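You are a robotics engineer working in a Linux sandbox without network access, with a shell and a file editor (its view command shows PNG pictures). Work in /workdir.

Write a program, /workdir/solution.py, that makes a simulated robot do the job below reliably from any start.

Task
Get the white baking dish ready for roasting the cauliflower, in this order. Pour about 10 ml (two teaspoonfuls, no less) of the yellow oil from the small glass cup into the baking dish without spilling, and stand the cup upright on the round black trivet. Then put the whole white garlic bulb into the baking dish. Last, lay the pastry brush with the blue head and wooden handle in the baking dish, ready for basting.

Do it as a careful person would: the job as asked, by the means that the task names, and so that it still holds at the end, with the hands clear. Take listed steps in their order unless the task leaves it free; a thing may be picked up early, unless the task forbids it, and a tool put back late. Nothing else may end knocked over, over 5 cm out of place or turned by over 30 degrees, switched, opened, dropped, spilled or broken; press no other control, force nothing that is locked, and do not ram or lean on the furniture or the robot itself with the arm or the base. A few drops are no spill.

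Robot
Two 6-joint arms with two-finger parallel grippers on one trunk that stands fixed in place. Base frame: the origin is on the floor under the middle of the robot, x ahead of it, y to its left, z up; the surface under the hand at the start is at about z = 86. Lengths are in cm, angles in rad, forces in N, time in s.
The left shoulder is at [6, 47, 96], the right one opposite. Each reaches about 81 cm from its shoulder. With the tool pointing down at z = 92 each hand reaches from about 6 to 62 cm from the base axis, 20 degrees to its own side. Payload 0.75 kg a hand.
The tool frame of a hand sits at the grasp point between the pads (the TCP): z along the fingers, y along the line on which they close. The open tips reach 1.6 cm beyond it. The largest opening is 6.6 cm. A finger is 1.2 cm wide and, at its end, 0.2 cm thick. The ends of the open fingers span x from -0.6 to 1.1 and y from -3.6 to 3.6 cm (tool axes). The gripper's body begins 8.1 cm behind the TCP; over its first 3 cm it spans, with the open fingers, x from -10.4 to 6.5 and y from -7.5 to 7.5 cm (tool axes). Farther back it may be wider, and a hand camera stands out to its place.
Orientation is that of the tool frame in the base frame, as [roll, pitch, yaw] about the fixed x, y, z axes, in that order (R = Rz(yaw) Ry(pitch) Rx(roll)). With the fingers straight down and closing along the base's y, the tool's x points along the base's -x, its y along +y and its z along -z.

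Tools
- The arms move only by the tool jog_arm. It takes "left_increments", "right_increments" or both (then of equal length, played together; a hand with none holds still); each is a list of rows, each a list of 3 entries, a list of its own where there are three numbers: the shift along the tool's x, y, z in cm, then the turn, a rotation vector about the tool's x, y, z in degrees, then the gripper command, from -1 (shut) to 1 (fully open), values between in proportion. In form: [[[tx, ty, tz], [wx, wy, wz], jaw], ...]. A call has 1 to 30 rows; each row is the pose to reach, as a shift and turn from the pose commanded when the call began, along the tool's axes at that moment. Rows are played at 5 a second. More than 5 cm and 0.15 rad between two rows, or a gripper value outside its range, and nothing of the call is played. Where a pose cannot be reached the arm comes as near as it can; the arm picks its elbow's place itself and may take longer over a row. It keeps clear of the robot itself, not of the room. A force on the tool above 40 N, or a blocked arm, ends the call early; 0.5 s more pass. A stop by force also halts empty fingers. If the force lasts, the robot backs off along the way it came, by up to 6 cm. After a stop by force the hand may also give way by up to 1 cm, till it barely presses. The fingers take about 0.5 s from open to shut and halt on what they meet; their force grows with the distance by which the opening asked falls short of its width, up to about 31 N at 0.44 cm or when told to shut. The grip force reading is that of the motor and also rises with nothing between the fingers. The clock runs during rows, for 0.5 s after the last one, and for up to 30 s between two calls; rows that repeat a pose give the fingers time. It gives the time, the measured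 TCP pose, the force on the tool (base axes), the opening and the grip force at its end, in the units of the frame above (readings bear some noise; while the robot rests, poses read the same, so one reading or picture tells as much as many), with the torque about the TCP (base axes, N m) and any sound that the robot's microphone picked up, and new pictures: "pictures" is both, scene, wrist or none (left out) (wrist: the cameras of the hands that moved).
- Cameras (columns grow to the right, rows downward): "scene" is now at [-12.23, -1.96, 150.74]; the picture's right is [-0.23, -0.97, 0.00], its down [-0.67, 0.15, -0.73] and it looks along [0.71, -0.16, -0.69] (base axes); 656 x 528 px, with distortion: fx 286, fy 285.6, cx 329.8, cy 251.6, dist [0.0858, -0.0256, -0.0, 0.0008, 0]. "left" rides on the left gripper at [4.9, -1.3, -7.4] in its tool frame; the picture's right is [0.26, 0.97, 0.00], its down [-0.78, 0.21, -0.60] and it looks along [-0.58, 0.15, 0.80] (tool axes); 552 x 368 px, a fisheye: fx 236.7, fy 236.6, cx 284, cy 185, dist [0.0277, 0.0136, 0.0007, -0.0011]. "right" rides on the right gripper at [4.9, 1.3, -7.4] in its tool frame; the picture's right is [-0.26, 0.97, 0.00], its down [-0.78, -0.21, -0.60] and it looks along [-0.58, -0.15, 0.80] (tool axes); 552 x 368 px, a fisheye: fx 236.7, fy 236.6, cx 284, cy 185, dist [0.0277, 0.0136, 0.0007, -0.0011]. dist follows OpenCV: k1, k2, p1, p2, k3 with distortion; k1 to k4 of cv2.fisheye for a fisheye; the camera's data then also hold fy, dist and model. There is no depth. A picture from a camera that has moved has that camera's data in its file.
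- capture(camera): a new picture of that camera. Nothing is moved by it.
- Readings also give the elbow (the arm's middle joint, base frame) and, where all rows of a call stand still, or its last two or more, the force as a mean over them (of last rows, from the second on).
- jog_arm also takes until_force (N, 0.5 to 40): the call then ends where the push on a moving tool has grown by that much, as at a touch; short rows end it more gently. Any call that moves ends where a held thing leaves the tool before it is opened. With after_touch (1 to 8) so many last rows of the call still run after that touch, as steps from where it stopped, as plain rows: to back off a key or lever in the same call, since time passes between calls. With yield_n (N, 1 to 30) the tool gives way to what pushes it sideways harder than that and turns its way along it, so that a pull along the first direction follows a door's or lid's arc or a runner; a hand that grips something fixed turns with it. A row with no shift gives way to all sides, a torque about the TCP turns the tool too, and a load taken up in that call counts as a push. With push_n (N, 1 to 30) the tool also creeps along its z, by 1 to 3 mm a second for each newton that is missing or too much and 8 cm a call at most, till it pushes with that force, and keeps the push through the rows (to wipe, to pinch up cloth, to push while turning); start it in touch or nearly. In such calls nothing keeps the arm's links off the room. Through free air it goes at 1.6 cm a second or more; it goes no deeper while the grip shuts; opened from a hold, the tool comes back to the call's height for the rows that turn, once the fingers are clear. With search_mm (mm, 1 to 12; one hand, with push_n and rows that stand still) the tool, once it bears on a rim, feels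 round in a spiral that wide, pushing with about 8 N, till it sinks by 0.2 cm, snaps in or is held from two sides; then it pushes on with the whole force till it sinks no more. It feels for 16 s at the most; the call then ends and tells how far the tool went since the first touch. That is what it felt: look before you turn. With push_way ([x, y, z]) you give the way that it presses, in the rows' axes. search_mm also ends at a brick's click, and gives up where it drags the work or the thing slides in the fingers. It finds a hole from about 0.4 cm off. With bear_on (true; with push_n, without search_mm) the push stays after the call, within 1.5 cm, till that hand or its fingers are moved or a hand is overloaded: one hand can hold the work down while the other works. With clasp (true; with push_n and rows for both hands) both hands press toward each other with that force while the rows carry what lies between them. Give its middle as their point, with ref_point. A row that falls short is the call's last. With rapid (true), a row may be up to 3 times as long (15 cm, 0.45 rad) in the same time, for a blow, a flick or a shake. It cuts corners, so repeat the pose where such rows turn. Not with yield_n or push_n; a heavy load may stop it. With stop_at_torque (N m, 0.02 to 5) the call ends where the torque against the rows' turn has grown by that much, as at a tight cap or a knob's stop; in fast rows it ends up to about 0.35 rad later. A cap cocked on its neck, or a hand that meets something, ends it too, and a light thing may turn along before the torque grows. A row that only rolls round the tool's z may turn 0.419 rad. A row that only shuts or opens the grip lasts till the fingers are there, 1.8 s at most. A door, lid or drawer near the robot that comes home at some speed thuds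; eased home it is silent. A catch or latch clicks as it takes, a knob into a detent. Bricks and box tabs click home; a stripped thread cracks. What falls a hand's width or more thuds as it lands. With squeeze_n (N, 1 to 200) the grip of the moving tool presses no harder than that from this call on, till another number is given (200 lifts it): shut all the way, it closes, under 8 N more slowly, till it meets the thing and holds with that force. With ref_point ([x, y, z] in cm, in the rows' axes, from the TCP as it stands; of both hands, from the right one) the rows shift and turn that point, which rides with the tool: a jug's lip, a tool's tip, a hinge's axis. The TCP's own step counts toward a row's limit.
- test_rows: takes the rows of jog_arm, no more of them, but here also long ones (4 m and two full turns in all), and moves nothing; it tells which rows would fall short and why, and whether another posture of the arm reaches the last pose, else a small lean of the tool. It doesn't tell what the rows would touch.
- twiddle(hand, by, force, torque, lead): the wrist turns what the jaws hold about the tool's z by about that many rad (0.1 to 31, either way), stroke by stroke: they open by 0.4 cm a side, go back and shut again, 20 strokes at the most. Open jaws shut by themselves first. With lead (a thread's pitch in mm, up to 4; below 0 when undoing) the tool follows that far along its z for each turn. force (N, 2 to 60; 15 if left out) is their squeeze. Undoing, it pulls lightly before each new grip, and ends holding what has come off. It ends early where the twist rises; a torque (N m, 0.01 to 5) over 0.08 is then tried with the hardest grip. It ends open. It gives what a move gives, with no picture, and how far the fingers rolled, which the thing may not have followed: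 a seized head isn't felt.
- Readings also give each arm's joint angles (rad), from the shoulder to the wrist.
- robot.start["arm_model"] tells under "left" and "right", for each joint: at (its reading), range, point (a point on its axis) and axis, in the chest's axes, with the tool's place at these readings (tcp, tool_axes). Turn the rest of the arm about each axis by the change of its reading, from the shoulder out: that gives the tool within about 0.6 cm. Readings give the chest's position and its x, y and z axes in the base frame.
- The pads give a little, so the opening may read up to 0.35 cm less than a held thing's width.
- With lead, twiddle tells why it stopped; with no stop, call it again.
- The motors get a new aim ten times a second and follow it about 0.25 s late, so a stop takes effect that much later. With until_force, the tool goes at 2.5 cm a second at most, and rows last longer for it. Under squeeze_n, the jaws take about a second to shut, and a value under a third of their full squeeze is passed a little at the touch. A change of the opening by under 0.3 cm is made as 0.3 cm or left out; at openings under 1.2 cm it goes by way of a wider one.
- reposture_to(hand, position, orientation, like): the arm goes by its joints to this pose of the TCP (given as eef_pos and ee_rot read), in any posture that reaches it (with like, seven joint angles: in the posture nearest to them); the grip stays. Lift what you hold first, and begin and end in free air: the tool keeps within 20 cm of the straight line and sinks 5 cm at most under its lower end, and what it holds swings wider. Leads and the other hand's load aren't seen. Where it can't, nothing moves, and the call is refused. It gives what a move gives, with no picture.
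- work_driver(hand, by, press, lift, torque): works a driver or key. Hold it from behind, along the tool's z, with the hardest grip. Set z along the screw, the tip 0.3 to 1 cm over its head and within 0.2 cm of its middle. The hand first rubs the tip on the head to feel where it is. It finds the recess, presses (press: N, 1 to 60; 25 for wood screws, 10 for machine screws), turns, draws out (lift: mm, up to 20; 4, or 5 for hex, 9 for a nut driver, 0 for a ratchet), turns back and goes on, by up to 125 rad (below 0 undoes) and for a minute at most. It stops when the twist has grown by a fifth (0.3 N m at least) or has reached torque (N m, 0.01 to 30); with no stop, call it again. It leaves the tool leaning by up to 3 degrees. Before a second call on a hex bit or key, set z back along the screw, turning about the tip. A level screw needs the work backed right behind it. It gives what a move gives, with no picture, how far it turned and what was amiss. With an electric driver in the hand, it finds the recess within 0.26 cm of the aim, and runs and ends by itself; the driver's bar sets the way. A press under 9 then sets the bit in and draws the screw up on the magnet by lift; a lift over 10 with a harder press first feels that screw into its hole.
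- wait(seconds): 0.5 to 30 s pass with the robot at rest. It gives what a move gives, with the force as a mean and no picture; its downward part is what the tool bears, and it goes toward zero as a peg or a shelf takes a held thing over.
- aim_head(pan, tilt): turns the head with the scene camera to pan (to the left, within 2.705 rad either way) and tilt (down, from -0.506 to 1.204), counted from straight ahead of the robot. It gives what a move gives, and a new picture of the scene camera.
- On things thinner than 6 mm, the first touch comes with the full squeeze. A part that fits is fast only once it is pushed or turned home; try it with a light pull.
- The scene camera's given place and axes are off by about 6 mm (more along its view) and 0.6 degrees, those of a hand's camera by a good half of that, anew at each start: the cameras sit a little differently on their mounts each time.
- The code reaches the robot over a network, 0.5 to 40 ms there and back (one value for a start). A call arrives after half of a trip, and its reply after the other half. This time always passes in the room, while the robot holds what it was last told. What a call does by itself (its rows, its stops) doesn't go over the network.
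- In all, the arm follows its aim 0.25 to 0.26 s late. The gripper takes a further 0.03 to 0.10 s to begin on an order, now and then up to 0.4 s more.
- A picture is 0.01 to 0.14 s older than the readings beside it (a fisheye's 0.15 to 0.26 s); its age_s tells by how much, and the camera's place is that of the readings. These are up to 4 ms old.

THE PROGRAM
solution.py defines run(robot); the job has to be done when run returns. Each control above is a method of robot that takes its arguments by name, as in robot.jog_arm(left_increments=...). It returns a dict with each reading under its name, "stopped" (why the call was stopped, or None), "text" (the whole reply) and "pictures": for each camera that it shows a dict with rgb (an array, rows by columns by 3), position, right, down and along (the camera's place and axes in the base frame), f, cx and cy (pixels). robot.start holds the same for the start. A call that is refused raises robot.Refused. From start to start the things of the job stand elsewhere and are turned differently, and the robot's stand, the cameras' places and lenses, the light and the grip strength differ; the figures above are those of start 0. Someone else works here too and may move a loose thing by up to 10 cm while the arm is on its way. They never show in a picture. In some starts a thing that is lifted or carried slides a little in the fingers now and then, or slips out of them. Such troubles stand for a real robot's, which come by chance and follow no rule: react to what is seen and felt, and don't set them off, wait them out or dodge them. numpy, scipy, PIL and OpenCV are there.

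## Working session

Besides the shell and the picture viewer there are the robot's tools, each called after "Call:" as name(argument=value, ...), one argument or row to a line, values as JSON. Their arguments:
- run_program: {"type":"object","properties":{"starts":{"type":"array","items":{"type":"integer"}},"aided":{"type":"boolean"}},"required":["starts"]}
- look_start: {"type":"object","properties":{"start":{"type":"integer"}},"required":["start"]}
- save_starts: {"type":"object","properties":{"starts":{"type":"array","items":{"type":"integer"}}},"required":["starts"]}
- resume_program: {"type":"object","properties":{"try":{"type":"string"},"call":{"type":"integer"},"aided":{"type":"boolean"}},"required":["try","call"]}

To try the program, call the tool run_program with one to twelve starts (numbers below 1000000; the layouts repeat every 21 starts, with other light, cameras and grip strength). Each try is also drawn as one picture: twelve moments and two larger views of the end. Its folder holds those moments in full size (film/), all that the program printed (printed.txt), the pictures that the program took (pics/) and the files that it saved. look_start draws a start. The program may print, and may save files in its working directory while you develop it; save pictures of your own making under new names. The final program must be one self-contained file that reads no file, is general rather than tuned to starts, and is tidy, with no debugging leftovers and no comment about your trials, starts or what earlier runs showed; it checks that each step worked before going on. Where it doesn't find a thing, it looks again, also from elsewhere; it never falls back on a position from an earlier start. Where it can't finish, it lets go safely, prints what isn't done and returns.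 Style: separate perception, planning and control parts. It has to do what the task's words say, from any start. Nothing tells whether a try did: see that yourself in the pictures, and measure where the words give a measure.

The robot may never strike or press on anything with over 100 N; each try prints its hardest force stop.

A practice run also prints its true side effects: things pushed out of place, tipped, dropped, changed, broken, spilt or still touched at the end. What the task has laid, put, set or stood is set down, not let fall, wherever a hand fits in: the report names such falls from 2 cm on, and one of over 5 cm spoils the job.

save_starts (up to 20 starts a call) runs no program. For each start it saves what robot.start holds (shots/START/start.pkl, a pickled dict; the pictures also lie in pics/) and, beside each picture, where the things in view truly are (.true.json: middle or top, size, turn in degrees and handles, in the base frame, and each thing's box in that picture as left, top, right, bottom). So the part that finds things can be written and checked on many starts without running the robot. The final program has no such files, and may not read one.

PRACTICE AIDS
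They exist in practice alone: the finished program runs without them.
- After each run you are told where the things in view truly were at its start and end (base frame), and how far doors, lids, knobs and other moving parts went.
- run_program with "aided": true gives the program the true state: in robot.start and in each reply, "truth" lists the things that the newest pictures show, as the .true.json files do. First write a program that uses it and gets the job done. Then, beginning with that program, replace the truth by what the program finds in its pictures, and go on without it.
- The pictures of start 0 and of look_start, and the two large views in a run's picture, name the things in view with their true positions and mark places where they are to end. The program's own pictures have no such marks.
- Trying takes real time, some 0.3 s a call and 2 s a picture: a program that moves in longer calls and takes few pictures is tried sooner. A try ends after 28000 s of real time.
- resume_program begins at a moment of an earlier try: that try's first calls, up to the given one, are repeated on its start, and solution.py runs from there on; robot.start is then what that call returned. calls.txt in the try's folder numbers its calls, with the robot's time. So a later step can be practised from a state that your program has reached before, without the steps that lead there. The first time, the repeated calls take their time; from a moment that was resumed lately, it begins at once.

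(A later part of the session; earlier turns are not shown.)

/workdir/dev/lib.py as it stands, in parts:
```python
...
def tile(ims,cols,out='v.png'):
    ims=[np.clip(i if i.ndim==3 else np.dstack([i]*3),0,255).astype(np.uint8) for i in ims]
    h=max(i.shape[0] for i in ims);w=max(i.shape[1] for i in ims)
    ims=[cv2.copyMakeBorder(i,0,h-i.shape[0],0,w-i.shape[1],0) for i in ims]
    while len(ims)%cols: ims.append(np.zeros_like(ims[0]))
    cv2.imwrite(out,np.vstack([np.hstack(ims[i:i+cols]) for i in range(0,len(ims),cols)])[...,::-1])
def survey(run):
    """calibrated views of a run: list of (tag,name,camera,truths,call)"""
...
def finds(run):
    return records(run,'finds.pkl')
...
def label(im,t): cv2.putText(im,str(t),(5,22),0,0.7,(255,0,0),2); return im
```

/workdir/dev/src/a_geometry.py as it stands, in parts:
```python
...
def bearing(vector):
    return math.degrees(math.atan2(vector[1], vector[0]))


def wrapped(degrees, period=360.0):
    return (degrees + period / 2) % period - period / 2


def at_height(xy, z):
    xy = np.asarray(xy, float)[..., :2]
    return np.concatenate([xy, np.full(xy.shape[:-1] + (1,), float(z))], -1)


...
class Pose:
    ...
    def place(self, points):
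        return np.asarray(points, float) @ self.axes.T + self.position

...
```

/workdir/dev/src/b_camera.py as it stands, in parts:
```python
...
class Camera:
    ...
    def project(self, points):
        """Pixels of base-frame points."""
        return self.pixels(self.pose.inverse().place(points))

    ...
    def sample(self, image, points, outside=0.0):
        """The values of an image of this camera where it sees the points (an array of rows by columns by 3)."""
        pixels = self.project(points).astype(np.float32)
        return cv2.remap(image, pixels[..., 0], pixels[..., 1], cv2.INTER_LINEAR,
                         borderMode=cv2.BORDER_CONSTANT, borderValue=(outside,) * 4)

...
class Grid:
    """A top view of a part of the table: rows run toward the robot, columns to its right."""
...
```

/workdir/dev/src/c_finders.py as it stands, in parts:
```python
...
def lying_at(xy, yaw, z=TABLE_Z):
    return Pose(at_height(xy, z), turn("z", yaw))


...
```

```bash
cd /workdir/runs && cut -c1-200 026_start14/log.txt | tail -n +18 | grep -v "^#.* r \[" | head -120
```

```text
cal {'right': 1176, 'left': 2608, 'scene': 922} 17 [-0.25  0.24 -0.41  2.14 -2.16  0.81] [-0.04  0.48 -0.65 -1.6   0.26  6.74]
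    find_dish s [43.85 -5.55 86.  ] yaw 92 tilt 0.0 q0.25 0.2s | true ([43.0, -6.0, 88.7], -90.0, 0) 
    find_trivet s [ 56.75 -42.25  87.8 ] q0.00 0.0s | true ([55.8, -42.8, 86.9], 82.0, 0) 
    find_cup w [ 80.08 -27.82  90.33] q0.49 0.0s | true ([79.3, -28.6, 88.2], 169.0, 0) 
    find_cup w [ 80.04 -27.82  90.3 ] q0.69 0.0s | true ([79.3, -28.6, 88.2], 169.0, 0) 
    take 0.5 33.1
    find_held_cup w [ 78.58 -29.69  98.9 ] yaw 31 tilt 5.6 q0.00 0.2s | true ([77.0, -30.4, 97.9], 150.0, 11) 
    dish_has_moved s False q0.16 0.3s | true ([43.0, -6.0, 88.7], -90.0, 0) 
    find_held_cup w [43.    0.05 97.87] yaw 77 tilt 11.8 q0.00 0.2s | true ([42.4, -0.2, 96.1], -161.0, 13) 
#50 t88.5 l [ 42.1  11.3 108.6] err [ 0.  0. -0.] [ 0. -0.  0.] q [ 1.1  0.1  1.5 -0.4] w 6.6 
    measure_puddle w 0.00 q0.01 0.2s | true ([42.4, -0.2, 96.2], -161.0, 13) cup [42.62 -0.38 98.03] yaw 77 tilt 0.6
    find_held_cup w None q0.00 0.2s | true ([42.0, 0.2, 91.2], -159.0, 31) 
    measure_puddle w 0.00 q0.01 0.2s | true ([42.0, 0.2, 91.2], -159.0, 31) cup [43.22 -0.34 92.83] yaw 77 tilt 28.0
    measure_puddle w 0.00 q0.00 0.2s | true ([41.7, 0.2, 91.0], -158.0, 33) cup [43.08 -0.3  92.65] yaw 78 tilt 30.7
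    measure_puddle w 0.00 q0.02 0.1s | true ([41.8, 0.2, 91.2], -157.0, 36) cup [43.2  -0.35 92.68] yaw 77 tilt 33.9
    measure_puddle w 0.00 q0.01 0.2s | true ([41.8, 0.2, 91.2], -156.0, 39) cup [43.32 -0.3  92.58] yaw 78 tilt 37.3
    measure_puddle w 0.00 q0.01 0.1s | true ([41.9, 0.2, 91.2], -156.0, 42) cup [43.56 -0.44 92.66] yaw 77 tilt 39.9
    measure_puddle w 0.00 q0.01 0.2s | true ([41.9, 0.2, 91.2], -154.0, 45) cup [43.65 -0.4  92.54] yaw 78 tilt 43.0
    measure_puddle w 0.00 q0.10 0.2s | true ([42.0, 0.2, 91.1], -153.0, 48) cup [43.79 -0.45 92.45] yaw 78 tilt 45.9
    measure_puddle w 0.41 q0.21 0.1s | true ([42.0, 0.2, 91.4], -152.0, 50) cup [43.9  -0.4  92.57] yaw 78 tilt 48.9
    measure_puddle w 5.47 q0.33 0.2s | true ([42.1, 0.1, 91.2], -151.0, 53) cup [43.98 -0.52 92.28] yaw 77 tilt 52.1
    measure_puddle w 8.02 q0.36 0.2s | true ([42.3, 0.2, 91.3], -149.0, 56) cup [44.3  -0.55 92.29] yaw 78 tilt 54.9
    measure_puddle w 11.38 q0.43 0.2s | true ([42.3, 0.1, 91.4], -148.0, 59) cup [44.39 -0.57 92.31] yaw 77 tilt 58.0
    measure_puddle w 12.77 q0.41 0.1s | true ([42.4, 0.1, 91.3], -147.0, 60) cup [44.5  -0.6  92.19] yaw 78 tilt 58.9
    measure_puddle w 10.40 q0.31 0.2s | true ([42.4, 0.2, 96.1], -159.0, 13) cup [42.55 -0.08 97.82] yaw 78 tilt 0.5
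    find_held_cup w None q0.00 0.2s | true ([42.1, 0.2, 91.1], -158.0, 31) 
    measure_puddle w 7.88 q0.24 0.2s | true ([42.1, 0.2, 91.0], -158.0, 31) cup [43.35 -0.34 92.72] yaw 77 tilt 27.6
    measure_puddle w 11.03 q0.35 0.2s | true ([42.5, 0.3, 91.6], -145.0, 63) cup [44.67 -0.49 92.42] yaw 78 tilt 62.1
    measure_puddle w 11.86 q0.32 0.2s | true ([42.5, 0.2, 91.5], -144.0, 64) cup [44.67 -0.61 92.15] yaw 78 tilt 63.3
    measure_puddle w 7.26 q0.25 0.2s | true ([42.3, 0.2, 96.1], -159.0, 14) cup [42.59 -0.13 97.89] yaw 78 tilt 0.1
    find_held_cup w None q0.00 0.2s | true ([42.2, 0.4, 91.1], -159.0, 32) 
    measure_puddle w 6.83 q0.23 0.2s | true ([42.2, 0.4, 91.1], -159.0, 32) cup [43.3  -0.37 92.68] yaw 77 tilt 27.6
    measure_puddle w 11.08 q0.26 0.2s | true ([42.9, 0.3, 91.6], -144.0, 67) cup [45.   -0.69 92.21] yaw 78 tilt 66.1
    measure_puddle w 13.77 q0.23 0.2s | true ([42.9, 0.3, 91.5], -143.0, 68) cup [44.99 -0.71 92.11] yaw 78 tilt 67.2
    measure_puddle w 13.09 q0.22 0.2s | true ([42.4, 0.4, 96.0], -159.0, 17) cup [42.56 -0.09 97.82] yaw 78 tilt 0.4
PRINT Poured about 13.1 ml.
#108 t198.6 l [ 33.9  49.5 112. ] err [-0.   0.1 -0. ] [ 0. -0.  0.] q [ 1.6 -0.   1.8  0. ] w 6.6 
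    find_held_cup w [ 57.19 -41.62  97.4 ] yaw 60 tilt 14.8 q0.00 0.2s | true ([56.2, -41.7, 95.5], -176.0, 17) 
    find_trivet w None q0.00 0.0s | true ([55.8, -42.8, 86.9], 82.0, 0) 
    find_trivet s [ 55.5 -42.   87.8] q0.00 0.0s | true ([55.8, -42.8, 86.9], 82.0, 0) 
    find_held_cup w [ 57.6  -41.63  93.15] yaw 59 tilt 13.4 q0.00 0.2s | true ([56.5, -41.8, 91.4], -177.0, 18) 
    find_cup w [ 57.37 -41.35  92.26] q0.70 0.0s | true ([56.5, -41.8, 90.0], -161.0, 0) 
    find_cup w [ 57.41 -41.32  92.3 ] q0.56 0.0s | true ([56.5, -41.8, 90.0], -161.0, 0) 
    find_dish s [43.89 -5.38 86.  ] yaw 92 tilt 0.0 q0.25 0.2s | true ([43.0, -6.0, 88.7], -90.0, 0) 
    find_garlic w [ 34.85 -36.5   86.  ] q0.71 0.0s | true ([34.0, -36.9, 88.6], -95.0, 0) 
    find_garlic w [ 34.85 -36.55  86.  ] q0.67 0.0s | true ([34.0, -36.9, 88.6], -95.0, 0) 
    take 5.33 19.2
    dish_has_moved s False q0.26 0.3s | true ([43.0, -6.0, 88.7], -90.0, 0) 
    find_dish s [43.85 -5.24 86.  ] yaw 92 tilt 0.0 q0.22 0.2s | true ([43.0, -6.0, 88.7], -90.0, 0) 
    find_brush s [37.61 20.76 86.  ] yaw -37 tilt 0.0 q0.66 0.0s | true ([37.1, 20.7, 86.6], -38.0, 0) 
#145 t254.6 l [ 38.1  20.4 100. ] err [ 0.2  0.3 -0.1] [ 1. -0.  0.] q [ 1.8 -0.   1.   0.1] w 3.79 
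#146 t256.5 l [38.1 20.4 94. ] err [0.  0.1 0.1] [ 0. -0.  0.] q [ 2.  -0.   0.8  0.1] w 3.79 
    find_brush w [38.11 20.82 86.  ] yaw -38 tilt 0.0 q0.64 0.0s | true ([37.1, 20.7, 86.6], -38.0, 0) 
#148 t258.7 l [38.6 20.5 90. ] err [ 0.1  0.1 -0.1] [ 0. -0.  0.] q [ 2.  -0.   0.7  0. ] w 3.79 
#149 t260.8 l [38.6 20.5 88. ] err [ 0.1  0.1 -0. ] [ 0. -0.  0.] q [ 2.  -0.   0.6  0. ] w 3.79 
    take 2.09 33.6
STOPPED 151 stopped in row 7 (left hand): the held thing left the tool; the commanded pose is now the measured one
#151 t264.6 l [38.6 20.6 95.4] err [ 0.   0.1 -1.3] [ 0.  0. -0.] q [ 1.9 -0.   0.8  0. ] w 0.0 stopped in row 7 (left hand): the held thing left the tool; the commanded pose is now the measured one
PRINT Setback: the left hand lost what it held.
#153 t268.2 l [38.6 20.6 99. ] err [-0.1 -0.2  0.1] [-1.  0. -0.] q [ 1.8 -0.   1.   0. ] w 3.79 
#154 t271.5 l [ 33.9  49.5 112. ] err [-0.1 -0.1 -0.3] [-1.  0. -1.] q [ 1.6  0.   1.7 -0. ] w 3.79 
    find_dish s [43.89 -5.24 86.  ] yaw 92 tilt 0.0 q0.22 0.2s | true ([43.0, -6.0, 88.7], -90.0, 0) 
    find_brush s [38.16 20.71 86.  ] yaw -36 tilt 0.0 q0.66 0.0s | true ([37.6, 20.6, 86.6], -37.0, 0) 
#157 t275.4 l [ 38.6  20.4 100. ] err [ 0.  -0.   0.1] [-0. -0.  0.] q [ 1.8 -0.   1.   0.1] w 3.79 
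#158 t277.3 l [38.6 20.4 94. ] err [-0.1 -0.1  0.1] [-1. -0. -0.] q [ 1.9 -0.   0.8  0.1] w 3.79 
    find_brush w [38.61 20.77 86.  ] yaw -38 tilt 0.0 q0.65 0.0s | true ([37.6, 20.6, 86.6], -37.0, 0) 
#160 t279.5 l [39.1 20.4 90. ] err [-0.2 -0.3  0. ] [ 0.  0. -0.] q [ 2.  -0.   0.7  0. ] w 3.79 
#161 t280.8 l [39.1 20.4 90. ] err [-0.1 -0.1 -0. ] [ 0.  0. -0.] q [ 2.  -0.   0.7  0. ] w 3.79 
#162 t282.9 l [39.1 20.4 88. ] err [-0.  -0.1  0. ] [ 0.  0. -0.] q [ 2.  -0.   0.6  0. ] w 3.79 
    take 2.09 32.6
#164 t287.0 l [39.1 20.4 95.5] err [0.1 0.1 0.2] [-0. -0.  0.] q [ 1.9 -0.   0.8  0. ] w 2.09 
#166 t291.2 l [38.6 -6.1 95.4] err [0.3 0.1 0.4] [-0. -0.  1.] q [ 0.9 -0.1  1.1 -0.5] w 2.09 
    dish_has_moved s True q0.14 0.3s | true ([43.0, -6.0, 88.7], -90.0, 0) 
#168 t295.6 l [39.2 20.5 95.6] err [ 0.  -0.  -0.2] [-0. -0. -0.] q [ 1.9 -0.   0.8  0. ] w 2.09 
    find_dish s [43.89 -5.29 86.  ] yaw 91 tilt 0.0 q0.22 0.2s | true ([43.0, -6.0, 88.7], -90.0, 0) 
#170 t300.0 l [38.6 -6.  95.4] err [0.1 0.1 0.2] [ 0. -1. -0.] q [ 0.9 -0.1  1.1 -0.6] w 2.06 
#172 t302.3 l [38.6 -6.  90. ] err [ 0.1  0.1 -0.1] [ 0. -1.  0.] q [ 1.1 -0.1  0.9 -0.5] w 2.06 
#173 t304.3 l [38.6 -6.  88.6] err [0.2 0.  0.3] [ 0. -1.  0.] q [ 1.1 -0.1  0.9 -0.5] w 2.06 
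#175 t308.3 l [38.7 -6.  96.7] err [0.1 0.  0.3] [ 0. -0.  0.] q [ 0.9 -0.1  1.1 -0.6] w 2.98 
#177 t313.0 l [ 33.9  49.5 112. ] err [ 0.1  0.  -0.5] [-1.  1. -0.] q [ 1.6  0.   1.7 -0. ] w 2.98 
PRINT Done.
```

View /workdir/runs/026_start14/film.png

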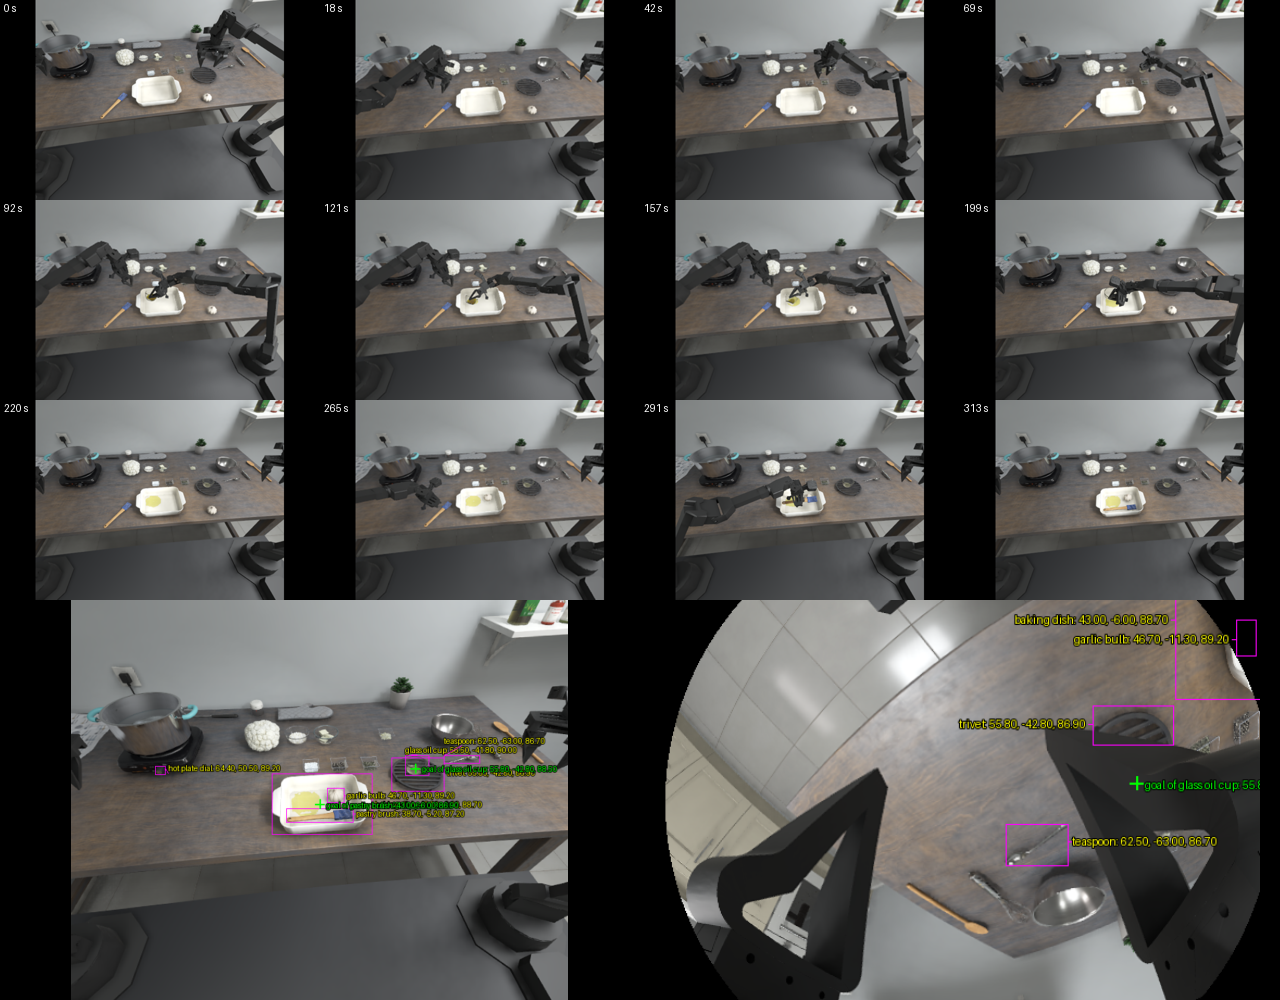

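```bash
cd /workdir/dev && cat lib.py pud2.py held2.py; for r in ../runs/026_*; do echo $r; grep -E "measure_puddle|find_held|take " $r/log.txt | awk '{ if ($1=="measure_puddle") printf "%s(%s) ", $3,$4; else if ($1=="take") printf "\ntake %s ", $2; else print "\n"$0 }' | cut -c1-330; done
```

```text
import glob,pickle,sys,time,json,os
for _f in sorted(glob.glob('/workdir/dev/src/*.py')): exec(compile(open(_f).read(),_f,'exec'))
np.set_printoptions(precision=2,suppress=True,linewidth=200)
def records(run,name='rec.pkl'):
    f=open(f'/workdir/runs/{run}/{name}','rb'); out=[]
    while True:
        try: out.append(pickle.load(f))
        except (EOFError,pickle.UnpicklingError): return out
def truth(rep,name):
    for t in rep.get('truth',[]):
        if t['name']==name: return t
def viewof(rep,name):
    return name,Camera(rep['pictures'][name]),None if name=='scene' else np.array(rep[name+'_joint angles'])[JOINTS]
def tile(ims,cols,out='v.png'):
    ims=[np.clip(i if i.ndim==3 else np.dstack([i]*3),0,255).astype(np.uint8) for i in ims]
    h=max(i.shape[0] for i in ims);w=max(i.shape[1] for i in ims)
    ims=[cv2.copyMakeBorder(i,0,h-i.shape[0],0,w-i.shape[1],0) for i in ims]
    while len(ims)%cols: ims.append(np.zeros_like(ims[0]))
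    cv2.imwrite(out,np.vstack([np.hstack(ims[i:i+cols]) for i in range(0,len(ims),cols)])[...,::-1])
def survey(run):
    """calibrated views of a run: list of (tag,name,camera,truths,call)"""
    R=records(run); st=R[0][4]; K={h:Kinematics(st,h) for h in ('right','left')}; cal=Calibration(K)
    caps=[];last={}
    for n,name,tag,kw,rep in R:
        last={**last,**rep}
        if name=='capture': caps.append((n,tag,kw['camera'],last))
    f=f'/workdir/runs/{run}/cal.npy'
    if os.path.exists(f): cal.values=np.load(f)
    else:
        print(run,cal.fit([viewof(rep,c) for n,tag,c,rep in caps if tag=='cal'])); np.save(f,cal.values)
    out=[];T={}
    for n,tag,c,rep in caps:
        v=viewof(rep,c); v[1].pose=cal.true_pose(*v); T={**T,**{t['name']:t for t in rep.get('truth',[])}}
        if c!='scene': v[1].tool=K[c].forward(v[2]+cal.joint_offsets(c))
        out.append((tag,c,v[1],T,n))
    return out
def runs(pat): return sorted((os.path.basename(d) for d in glob.glob('/workdir/runs/'+pat)),key=lambda r:(r[:3],int(r.split('start')[1])))
def finds(run):
    return records(run,'finds.pkl')
def dots(im,c,pts,col=(255,0,0),s=1):
    for u in c.project(pts): cv2.circle(im,(int(u[0]*s),int(u[1]*s)),1,col,-1)
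def label(im,t): cv2.putText(im,str(t),(5,22),0,0.7,(255,0,0),2); return im
from lib import *
st=records('016_start15')[0][4]; K={h:Kinematics(st,h) for h in ('right','left')}; cal=Calibration(K); cal.values=np.load('/workdir/runs/016_start15/cal.npy')
def load(run):
    R=records(run); F={f[1]:f for f in finds(run) if f[0]=='measure_puddle'}; last={**st}; out=[]
    for n,name,tag,kw,rep in R:
        last={**last,**rep}
        if name=='capture' and n in F:
            v=viewof(last,kw['camera']); v[1].pose=cal.true_pose(*v); a=F[n][4]
            out.append((n,v[1],Pose(*a[0]),a[1],Pose(*a[2])))
    return out
def fitc(c,dish,spot,cup):
    clear=1-c.black.astype(np.uint8)
    wall=np.concatenate([circle(r+0.4,24)+(h-CUP_RIM_HEIGHT)*UP for h,r in CUP_PROFILE])
    cv2.fillConvexPoly(clear,cv2.convexHull(c.project(cup.place(wall)).astype(np.int32)),0)
    y=1-c.rgb[...,2]/(c.rgb[...,:2].mean(2)+1); y=np.where(clear>0,np.clip(y,0.04,0.3),np.nan).astype(np.float32)
    ring=circle(1,72)
    def score(p):
        mid=at_height(p[:,None,:2],DISH_FLOOR_Z+0.1)
        return contrast(c,y,mid+ring*(p[:,2,None,None]-0.12),mid+ring*(p[:,2,None,None]+0.12),0.2)
    P=np.array([[spot[0]+a,spot[1]+b,r] for a in np.arange(-2,2.1,.25) for b in np.arange(-2,2.1,.25) for r in np.arange(0.6,7.5,.15)])
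    s=np.concatenate([score(P[i:i+4000]) for i in range(0,len(P),4000)])
    return climb(score,P[s.argmax()],[.12,.12,.08])
if __name__=='__main__':
    D=[]
    for n,c,dish,spot,cup in load(sys.argv[1]):
        p,q=fitc(c,dish,spot,cup); t=math.degrees(math.acos(cup.axes[2,2])); print(n,c.fisheye,round(t,2),(p[:2]-spot[:2]),round(p[2],2),'area %.1f'%(np.pi*p[2]**2),'ml %.2f'%(np.pi*p[2]**2*.227),round(q,2)); D.append((t,np.pi*p[2]**2))
    np.save('area.npy',D)
from lib import *
def cases(pats):
    for pat in pats:
        for r in runs(pat):
            if not os.path.exists(f'/workdir/runs/{r}/cal.npy'): continue
            S={s[4]:s for s in survey(r)}
            for f in finds(r):
                if f[0]=='find_held_cup' and f[1] in S: yield r,f[1],S[f[1]][2],Pose(*f[4][0]),S[f[1]][3].get('glass oil cup')
if __name__=='__main__':
    ims=[]
    for r,n,c,exp,t in cases(sys.argv[1:]):
        got=find_held_cup(c,exp); im=cv2.resize(np.clip(c.rgb*1.2,0,255).astype(np.uint8),None,fx=2,fy=2,interpolation=cv2.INTER_CUBIC)
        for p,col in ((exp,(255,0,0)),(got,(0,0,255))):
            if p is not None: dots(im,c,p.place(cup_outline(p.inverse().place(c.pose.position))[0]),col,2)
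        ims.append(label(im[80:480,120:720].copy(),f'{r} {n}'))
        print(r,n,t['tilt'],'exp',exp.place([0,0,-2.1])-t['centre'],'got',got and (got.place([0,0,-2.1])-t['centre'],round(math.degrees(math.acos(got.axes[2,2])),1)))
    tile(ims[:12],3)
../runs/026_start0

take 0.54 
    find_held_cup w [ 75.73 -30.24  99.82] yaw 34 tilt 11.8 q0.00 0.2s | true ([76.2, -30.5, 97.7], 170.0, 11) 

    find_held_cup w [36.24 -5.02 98.41] yaw 88 tilt 11.6 q0.00 0.2s | true ([36.5, -5.1, 96.5], -136.0, 12) 
0.00(q0.01) 
    find_held_cup w [36.76 -4.54 93.03] yaw 85 tilt 22.2 q0.00 0.2s | true ([36.0, -4.9, 91.2], -136.0, 22) 
0.00(q0.01) 0.00(q0.00) 0.00(q0.00) 0.00(q0.00) 0.00(q0.01) 0.00(q0.01) 0.00(q0.00) 0.00(q0.13) 0.94(q0.35) 4.50(q0.42) 6.54(q0.38) 10.57(q0.43) 12.27(q0.45) 13.58(q0.49) 
    find_held_cup w [ 35.6  -47.56  96.58] yaw 82 tilt 2.4 q0.00 0.2s | true ([35.1, -48.5, 95.5], -142.0, 12) 

    find_held_cup w [ 35.17 -47.91  92.86] yaw 81 tilt 6.8 q0.00 0.2s | true ([35.2, -48.4, 91.2], -142.0, 13) 

take 5.4 
take 2.04 
../runs/026_start14

take 0.5 
    find_held_cup w [ 78.58 -29.69  98.9 ] yaw 31 tilt 5.6 q0.00 0.2s | true ([77.0, -30.4, 97.9], 150.0, 11) 

    find_held_cup w [43.    0.05 97.87] yaw 77 tilt 11.8 q0.00 0.2s | true ([42.4, -0.2, 96.1], -161.0, 13) 
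0.00(q0.01) 
    find_held_cup w None q0.00 0.2s | true ([42.0, 0.2, 91.2], -159.0, 31) 
0.00(q0.01) 0.00(q0.00) 0.00(q0.02) 0.00(q0.01) 0.00(q0.01) 0.00(q0.01) 0.00(q0.10) 0.41(q0.21) 5.47(q0.33) 8.02(q0.36) 11.38(q0.43) 12.77(q0.41) 10.40(q0.31) 
    find_held_cup w None q0.00 0.2s | true ([42.1, 0.2, 91.1], -158.0, 31) 
7.88(q0.24) 11.03(q0.35) 11.86(q0.32) 7.26(q0.25) 
    find_held_cup w None q0.00 0.2s | true ([42.2, 0.4, 91.1], -159.0, 32) 
6.83(q0.23) 11.08(q0.26) 13.77(q0.23) 13.09(q0.22) 
    find_held_cup w [ 57.19 -41.62  97.4 ] yaw 60 tilt 14.8 q0.00 0.2s | true ([56.2, -41.7, 95.5], -176.0, 17) 

    find_held_cup w [ 57.6  -41.63  93.15] yaw 59 tilt 13.4 q0.00 0.2s | true ([56.5, -41.8, 91.4], -177.0, 18) 

take 5.33 
take 2.09 
take 2.09 
../runs/026_start15

take 0.35 
    find_held_cup w [ 65.37 -19.73 100.48] yaw 49 tilt 1.3 q0.00 0.2s | true ([65.5, -20.3, 98.4], 96.0, 1) 

    find_held_cup w [37.31 -4.34 97.71] yaw 69 tilt 3.7 q0.00 0.2s | true ([37.6, -4.7, 95.8], 118.0, 3) 
0.00(q0.00) 
    find_held_cup w [37.62 -4.38 92.87] yaw 68 tilt 27.7 q0.00 0.2s | true ([37.0, -4.4, 91.1], 114.0, 29) 
0.00(q0.01) 0.00(q0.01) 0.00(q0.00) 0.00(q0.00) 0.00(q0.00) 0.26(q0.27) 1.55(q0.42) 6.06(q0.45) 9.47(q0.48) 12.46(q0.49) 12.88(q0.39) 
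    find_held_cup w [ 33.01 -43.02  97.58] yaw -13 tilt 0.9 q0.00 0.2s | true ([33.2, -43.2, 95.4], 36.0, 2) 

    find_held_cup w [ 33.42 -43.08  93.05] yaw -13 tilt 2.5 q0.00 0.2s | true ([33.5, -43.2, 91.1], 36.0, 3) 

take 5.39 
take 2.07 
../runs/026_start18

take 0.55 
    find_held_cup w [ 77.45 -25.28  99.34] yaw 34 tilt 9.0 q0.00 0.2s | true ([76.9, -26.1, 98.1], -38.0, 12) 

    find_held_cup w [ 39.35 -13.61  97.13] yaw 78 tilt 9.0 q0.00 0.2s | true ([38.9, -14.2, 95.8], 6.0, 11) 
0.00(q0.00) 
    find_held_cup w [ 39.69 -13.85  93.66] yaw 79 tilt 20.0 q0.00 0.2s | true ([38.8, -14.3, 90.8], 6.0, 23) 
0.00(q0.01) 0.00(q0.02) 0.00(q0.02) 0.00(q0.01) 0.00(q0.01) 0.00(q0.02) 0.00(q0.04) 0.00(q0.02) 0.00(q0.02) 0.26(q0.18) 1.26(q0.47) 4.29(q0.40) 6.26(q0.37) 8.67(q0.37) 11.33(q0.37) 12.30(q0.37) 11.43(q0.37) 
    find_held_cup w None q0.00 0.2s | true ([60.3, -41.8, 95.8], -25.0, 12) 

    find_held_cup w [ 61.2  -41.26  92.59] yaw 46 tilt 8.9 q0.00 0.2s | true ([60.4, -42.0, 91.4], -25.0, 13) 

take 5.66 
take 2.03 
../runs/026_start3

take 0.52 
    find_held_cup w None q0.00 0.2s | true ([71.1, -25.1, 97.8], -144.0, 1) 

    find_held_cup w None q0.00 0.2s | true ([36.5, 5.2, 95.6], -118.0, 2) 
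0.00(q0.00) 
    find_held_cup w [37.44  5.44 93.1 ] yaw 70 tilt 27.1 q0.00 0.2s | true ([36.3, 5.4, 91.2], -117.0, 27) 
0.00(q0.00) 0.00(q0.01) 0.00(q0.01) 0.00(q0.01) 0.00(q0.02) 0.00(q0.03) 0.00(q0.03) 0.00(q0.09) 1.83(q0.32) 4.90(q0.35) 8.73(q0.36) 10.09(q0.35) 10.40(q0.35) 12.48(q0.38) 12.69(q0.24) 
    find_held_cup w None q0.00 0.2s | true ([54.5, -43.1, 95.4], 172.0, 0) 

    find_held_cup w [ 55.56 -42.97  92.31] yaw 0 tilt 10.9 q0.00 0.2s | true ([54.6, -42.9, 91.2], 172.0, 0) 

take 5.65 
take 2.06 
../runs/026_start9

take 0.54 
    find_held_cup w [ 76.98 -30.46  98.09] yaw 34 tilt 10.3 q0.00 0.2s | true ([76.6, -29.5, 97.1], 119.0, 7) 

    find_held_cup w [ 37.51 -16.1   97.16] yaw 78 tilt 7.2 q0.00 0.2s | true ([36.9, -16.2, 96.1], 163.0, 8) 
0.00(q0.01) 
    find_held_cup w [ 37.45 -16.93  93.06] yaw 76 tilt 23.5 q0.00 0.2s | true ([36.2, -16.2, 91.0], 161.0, 24) 
0.00(q0.07) 0.00(q0.07) 0.00(q0.05) 0.00(q0.06) 0.00(q0.05) 0.00(q0.05) 0.00(q0.04) 0.52(q0.66) 1.49(q0.49) 6.24(q0.43) 9.68(q0.43) 11.31(q0.43) 12.04(q0.42) 12.72(q0.45) 
    find_held_cup w [ 40.83 -50.74  97.81] yaw 78 tilt 8.1 q0.00 0.2s | true ([41.1, -49.9, 95.9], 164.0, 10) 

    find_held_cup w [ 41.21 -50.6   93.13] yaw 78 tilt 3.7 q0.00 0.2s | true ([41.4, -50.1, 91.6], 164.0, 9) 

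take 5.7 
take 2.07 
```

```bash
cd /workdir/dev && cat > pud3.py <<'E'
from lib import *
def cases(r):
    S={s[4]:s for s in survey(r)}
    for f in finds(r):
        if f[0]=='measure_puddle': yield f[1],S[f[1]][2],f[4][0],Pose(*f[4][1]),f[5]
def crop(c,spot,s=3,h=70):
    u=c.project(spot); im=cv2.getRectSubPix(c.rgb,(int(2.6*h),2*h),(float(u[0]),float(u[1])))
    return cv2.resize(im,None,fx=s,fy=s,interpolation=cv2.INTER_CUBIC)
if __name__=='__main__':
    ims=[]
    for r in sys.argv[2:]:
        C=list(cases(r))[-int(sys.argv[1]):]
        ims+=[label(crop(c,spot,2.2).clip(0,255).astype(np.uint8),f'{r[4:]} {n} {v:.1f}') for n,c,spot,cup,v in C]
    tile(ims,4)
E
python pud3.py 12 026_start14
```

```text
(no output)
```

View /workdir/dev/v.png

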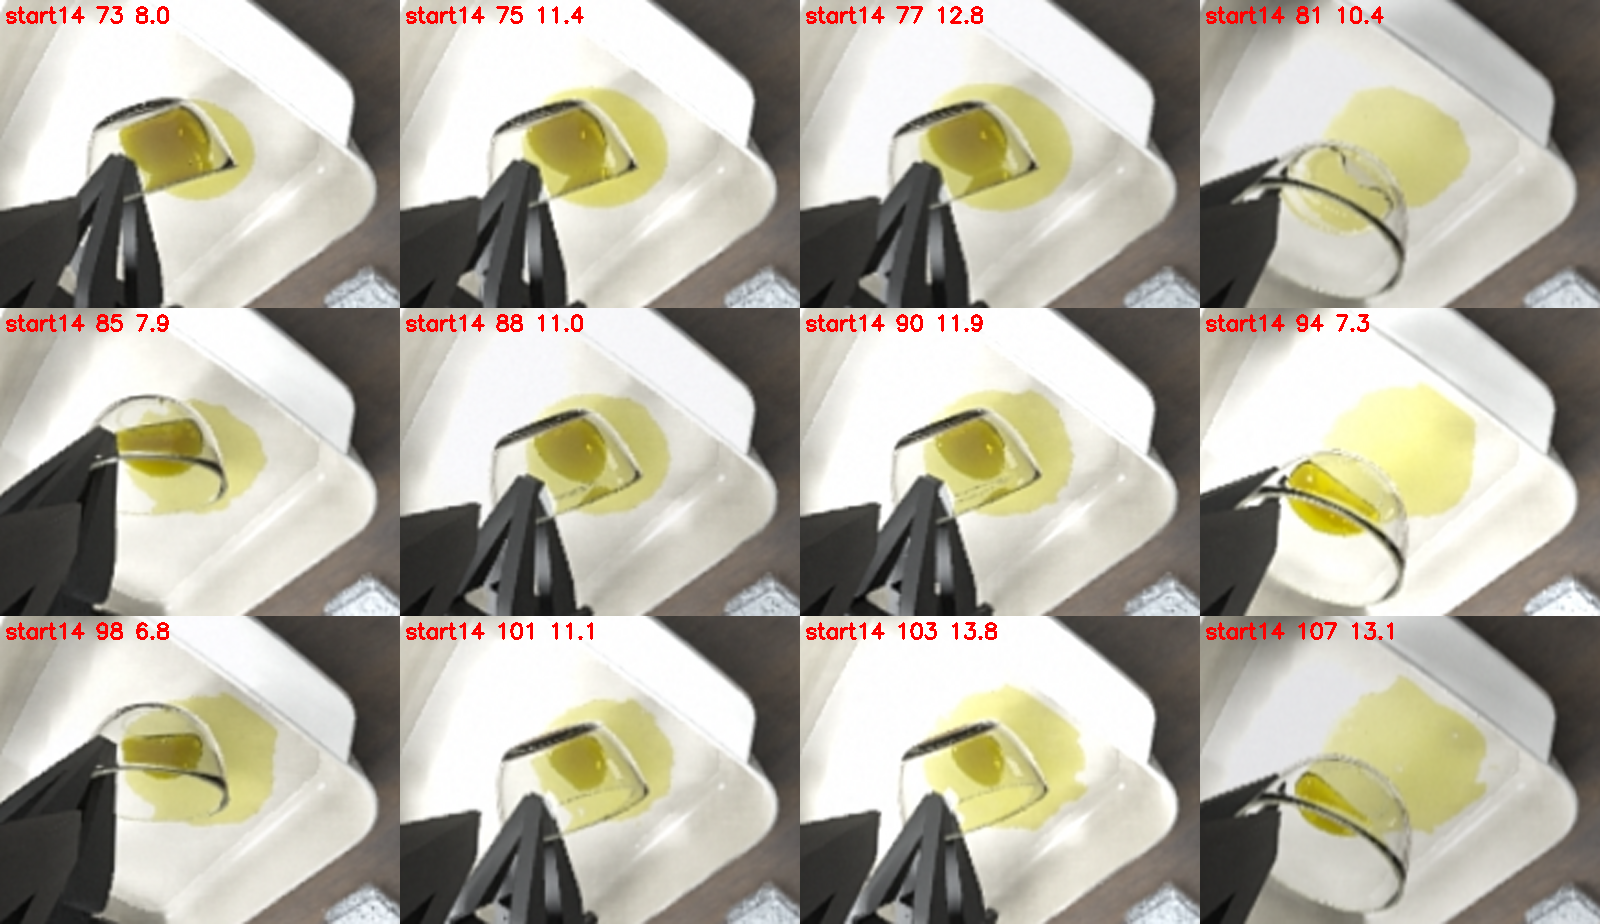

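```bash
cd /workdir/dev && python pud3.py 4 026_start15 026_start18 026_start9 026_start0 026_start3
```

```text
(no output)
```

View /workdir/dev/v.png

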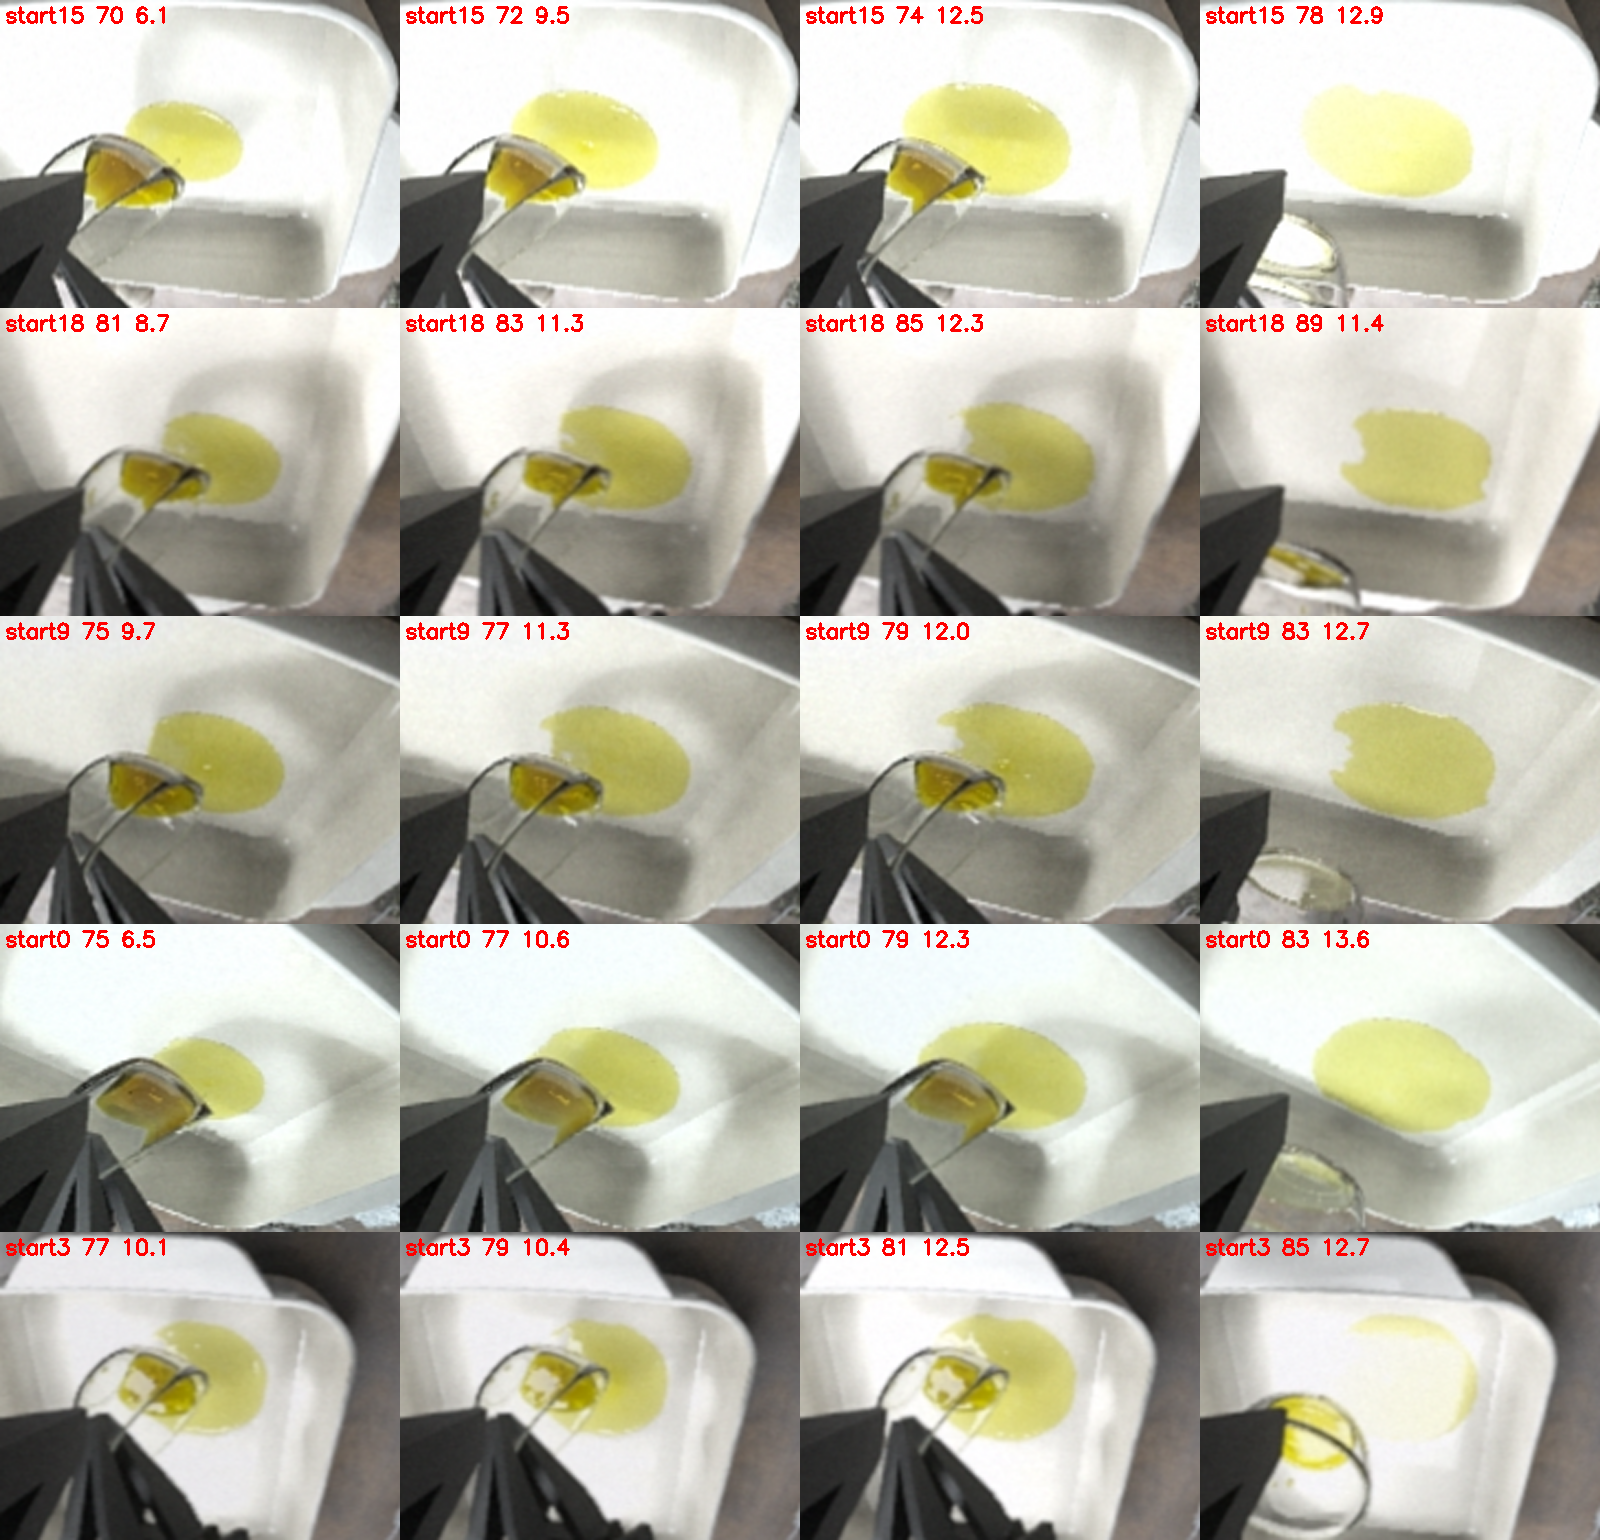

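```bash
cd /workdir/dev && cat > pud4.py <<'E'
from lib import *
ims=[]
for r in sys.argv[1:]:
    S=survey(r); P=[f[1] for f in finds(r) if f[0]=='measure_puddle']
    D=[f for f in finds(r) if f[0]=='find_dish'][0]; t=S[-1][3]['baking dish']
    dish=lying_at(D[5][0],t['yaw']+wrapped(bearing(D[5][1][:,0])-t['yaw'],180))
    g=Grid((-11,11),(-13,13),0.085); pts=dish.place(at_height(g.xy[...,::-1]*[-1,1],0.7))
    sel=[s for s in S if s[4] in P[-2:]]+[s for s in S if s[4]>P[-1] and s[1]!='scene' and s[0].endswith('lay_in_dish')][2:3]+[s for s in S if s[4]>P[-1] and s[1]=='scene' and 'put_garlic/locate' in s[0]][:1]+[s for s in S if s[1]=='left'][-1:]
    for tag,name,c,T,n in sel:
        ims.append(label(c.sample(c.rgb,pts).clip(0,255).astype(np.uint8),f'{r[9:]} {name} {n}'))
tile(ims,5)
E
python pud4.py 026_start15 026_start18 026_start9 026_start0 026_start3 026_start14
```

```text
(no output)
```

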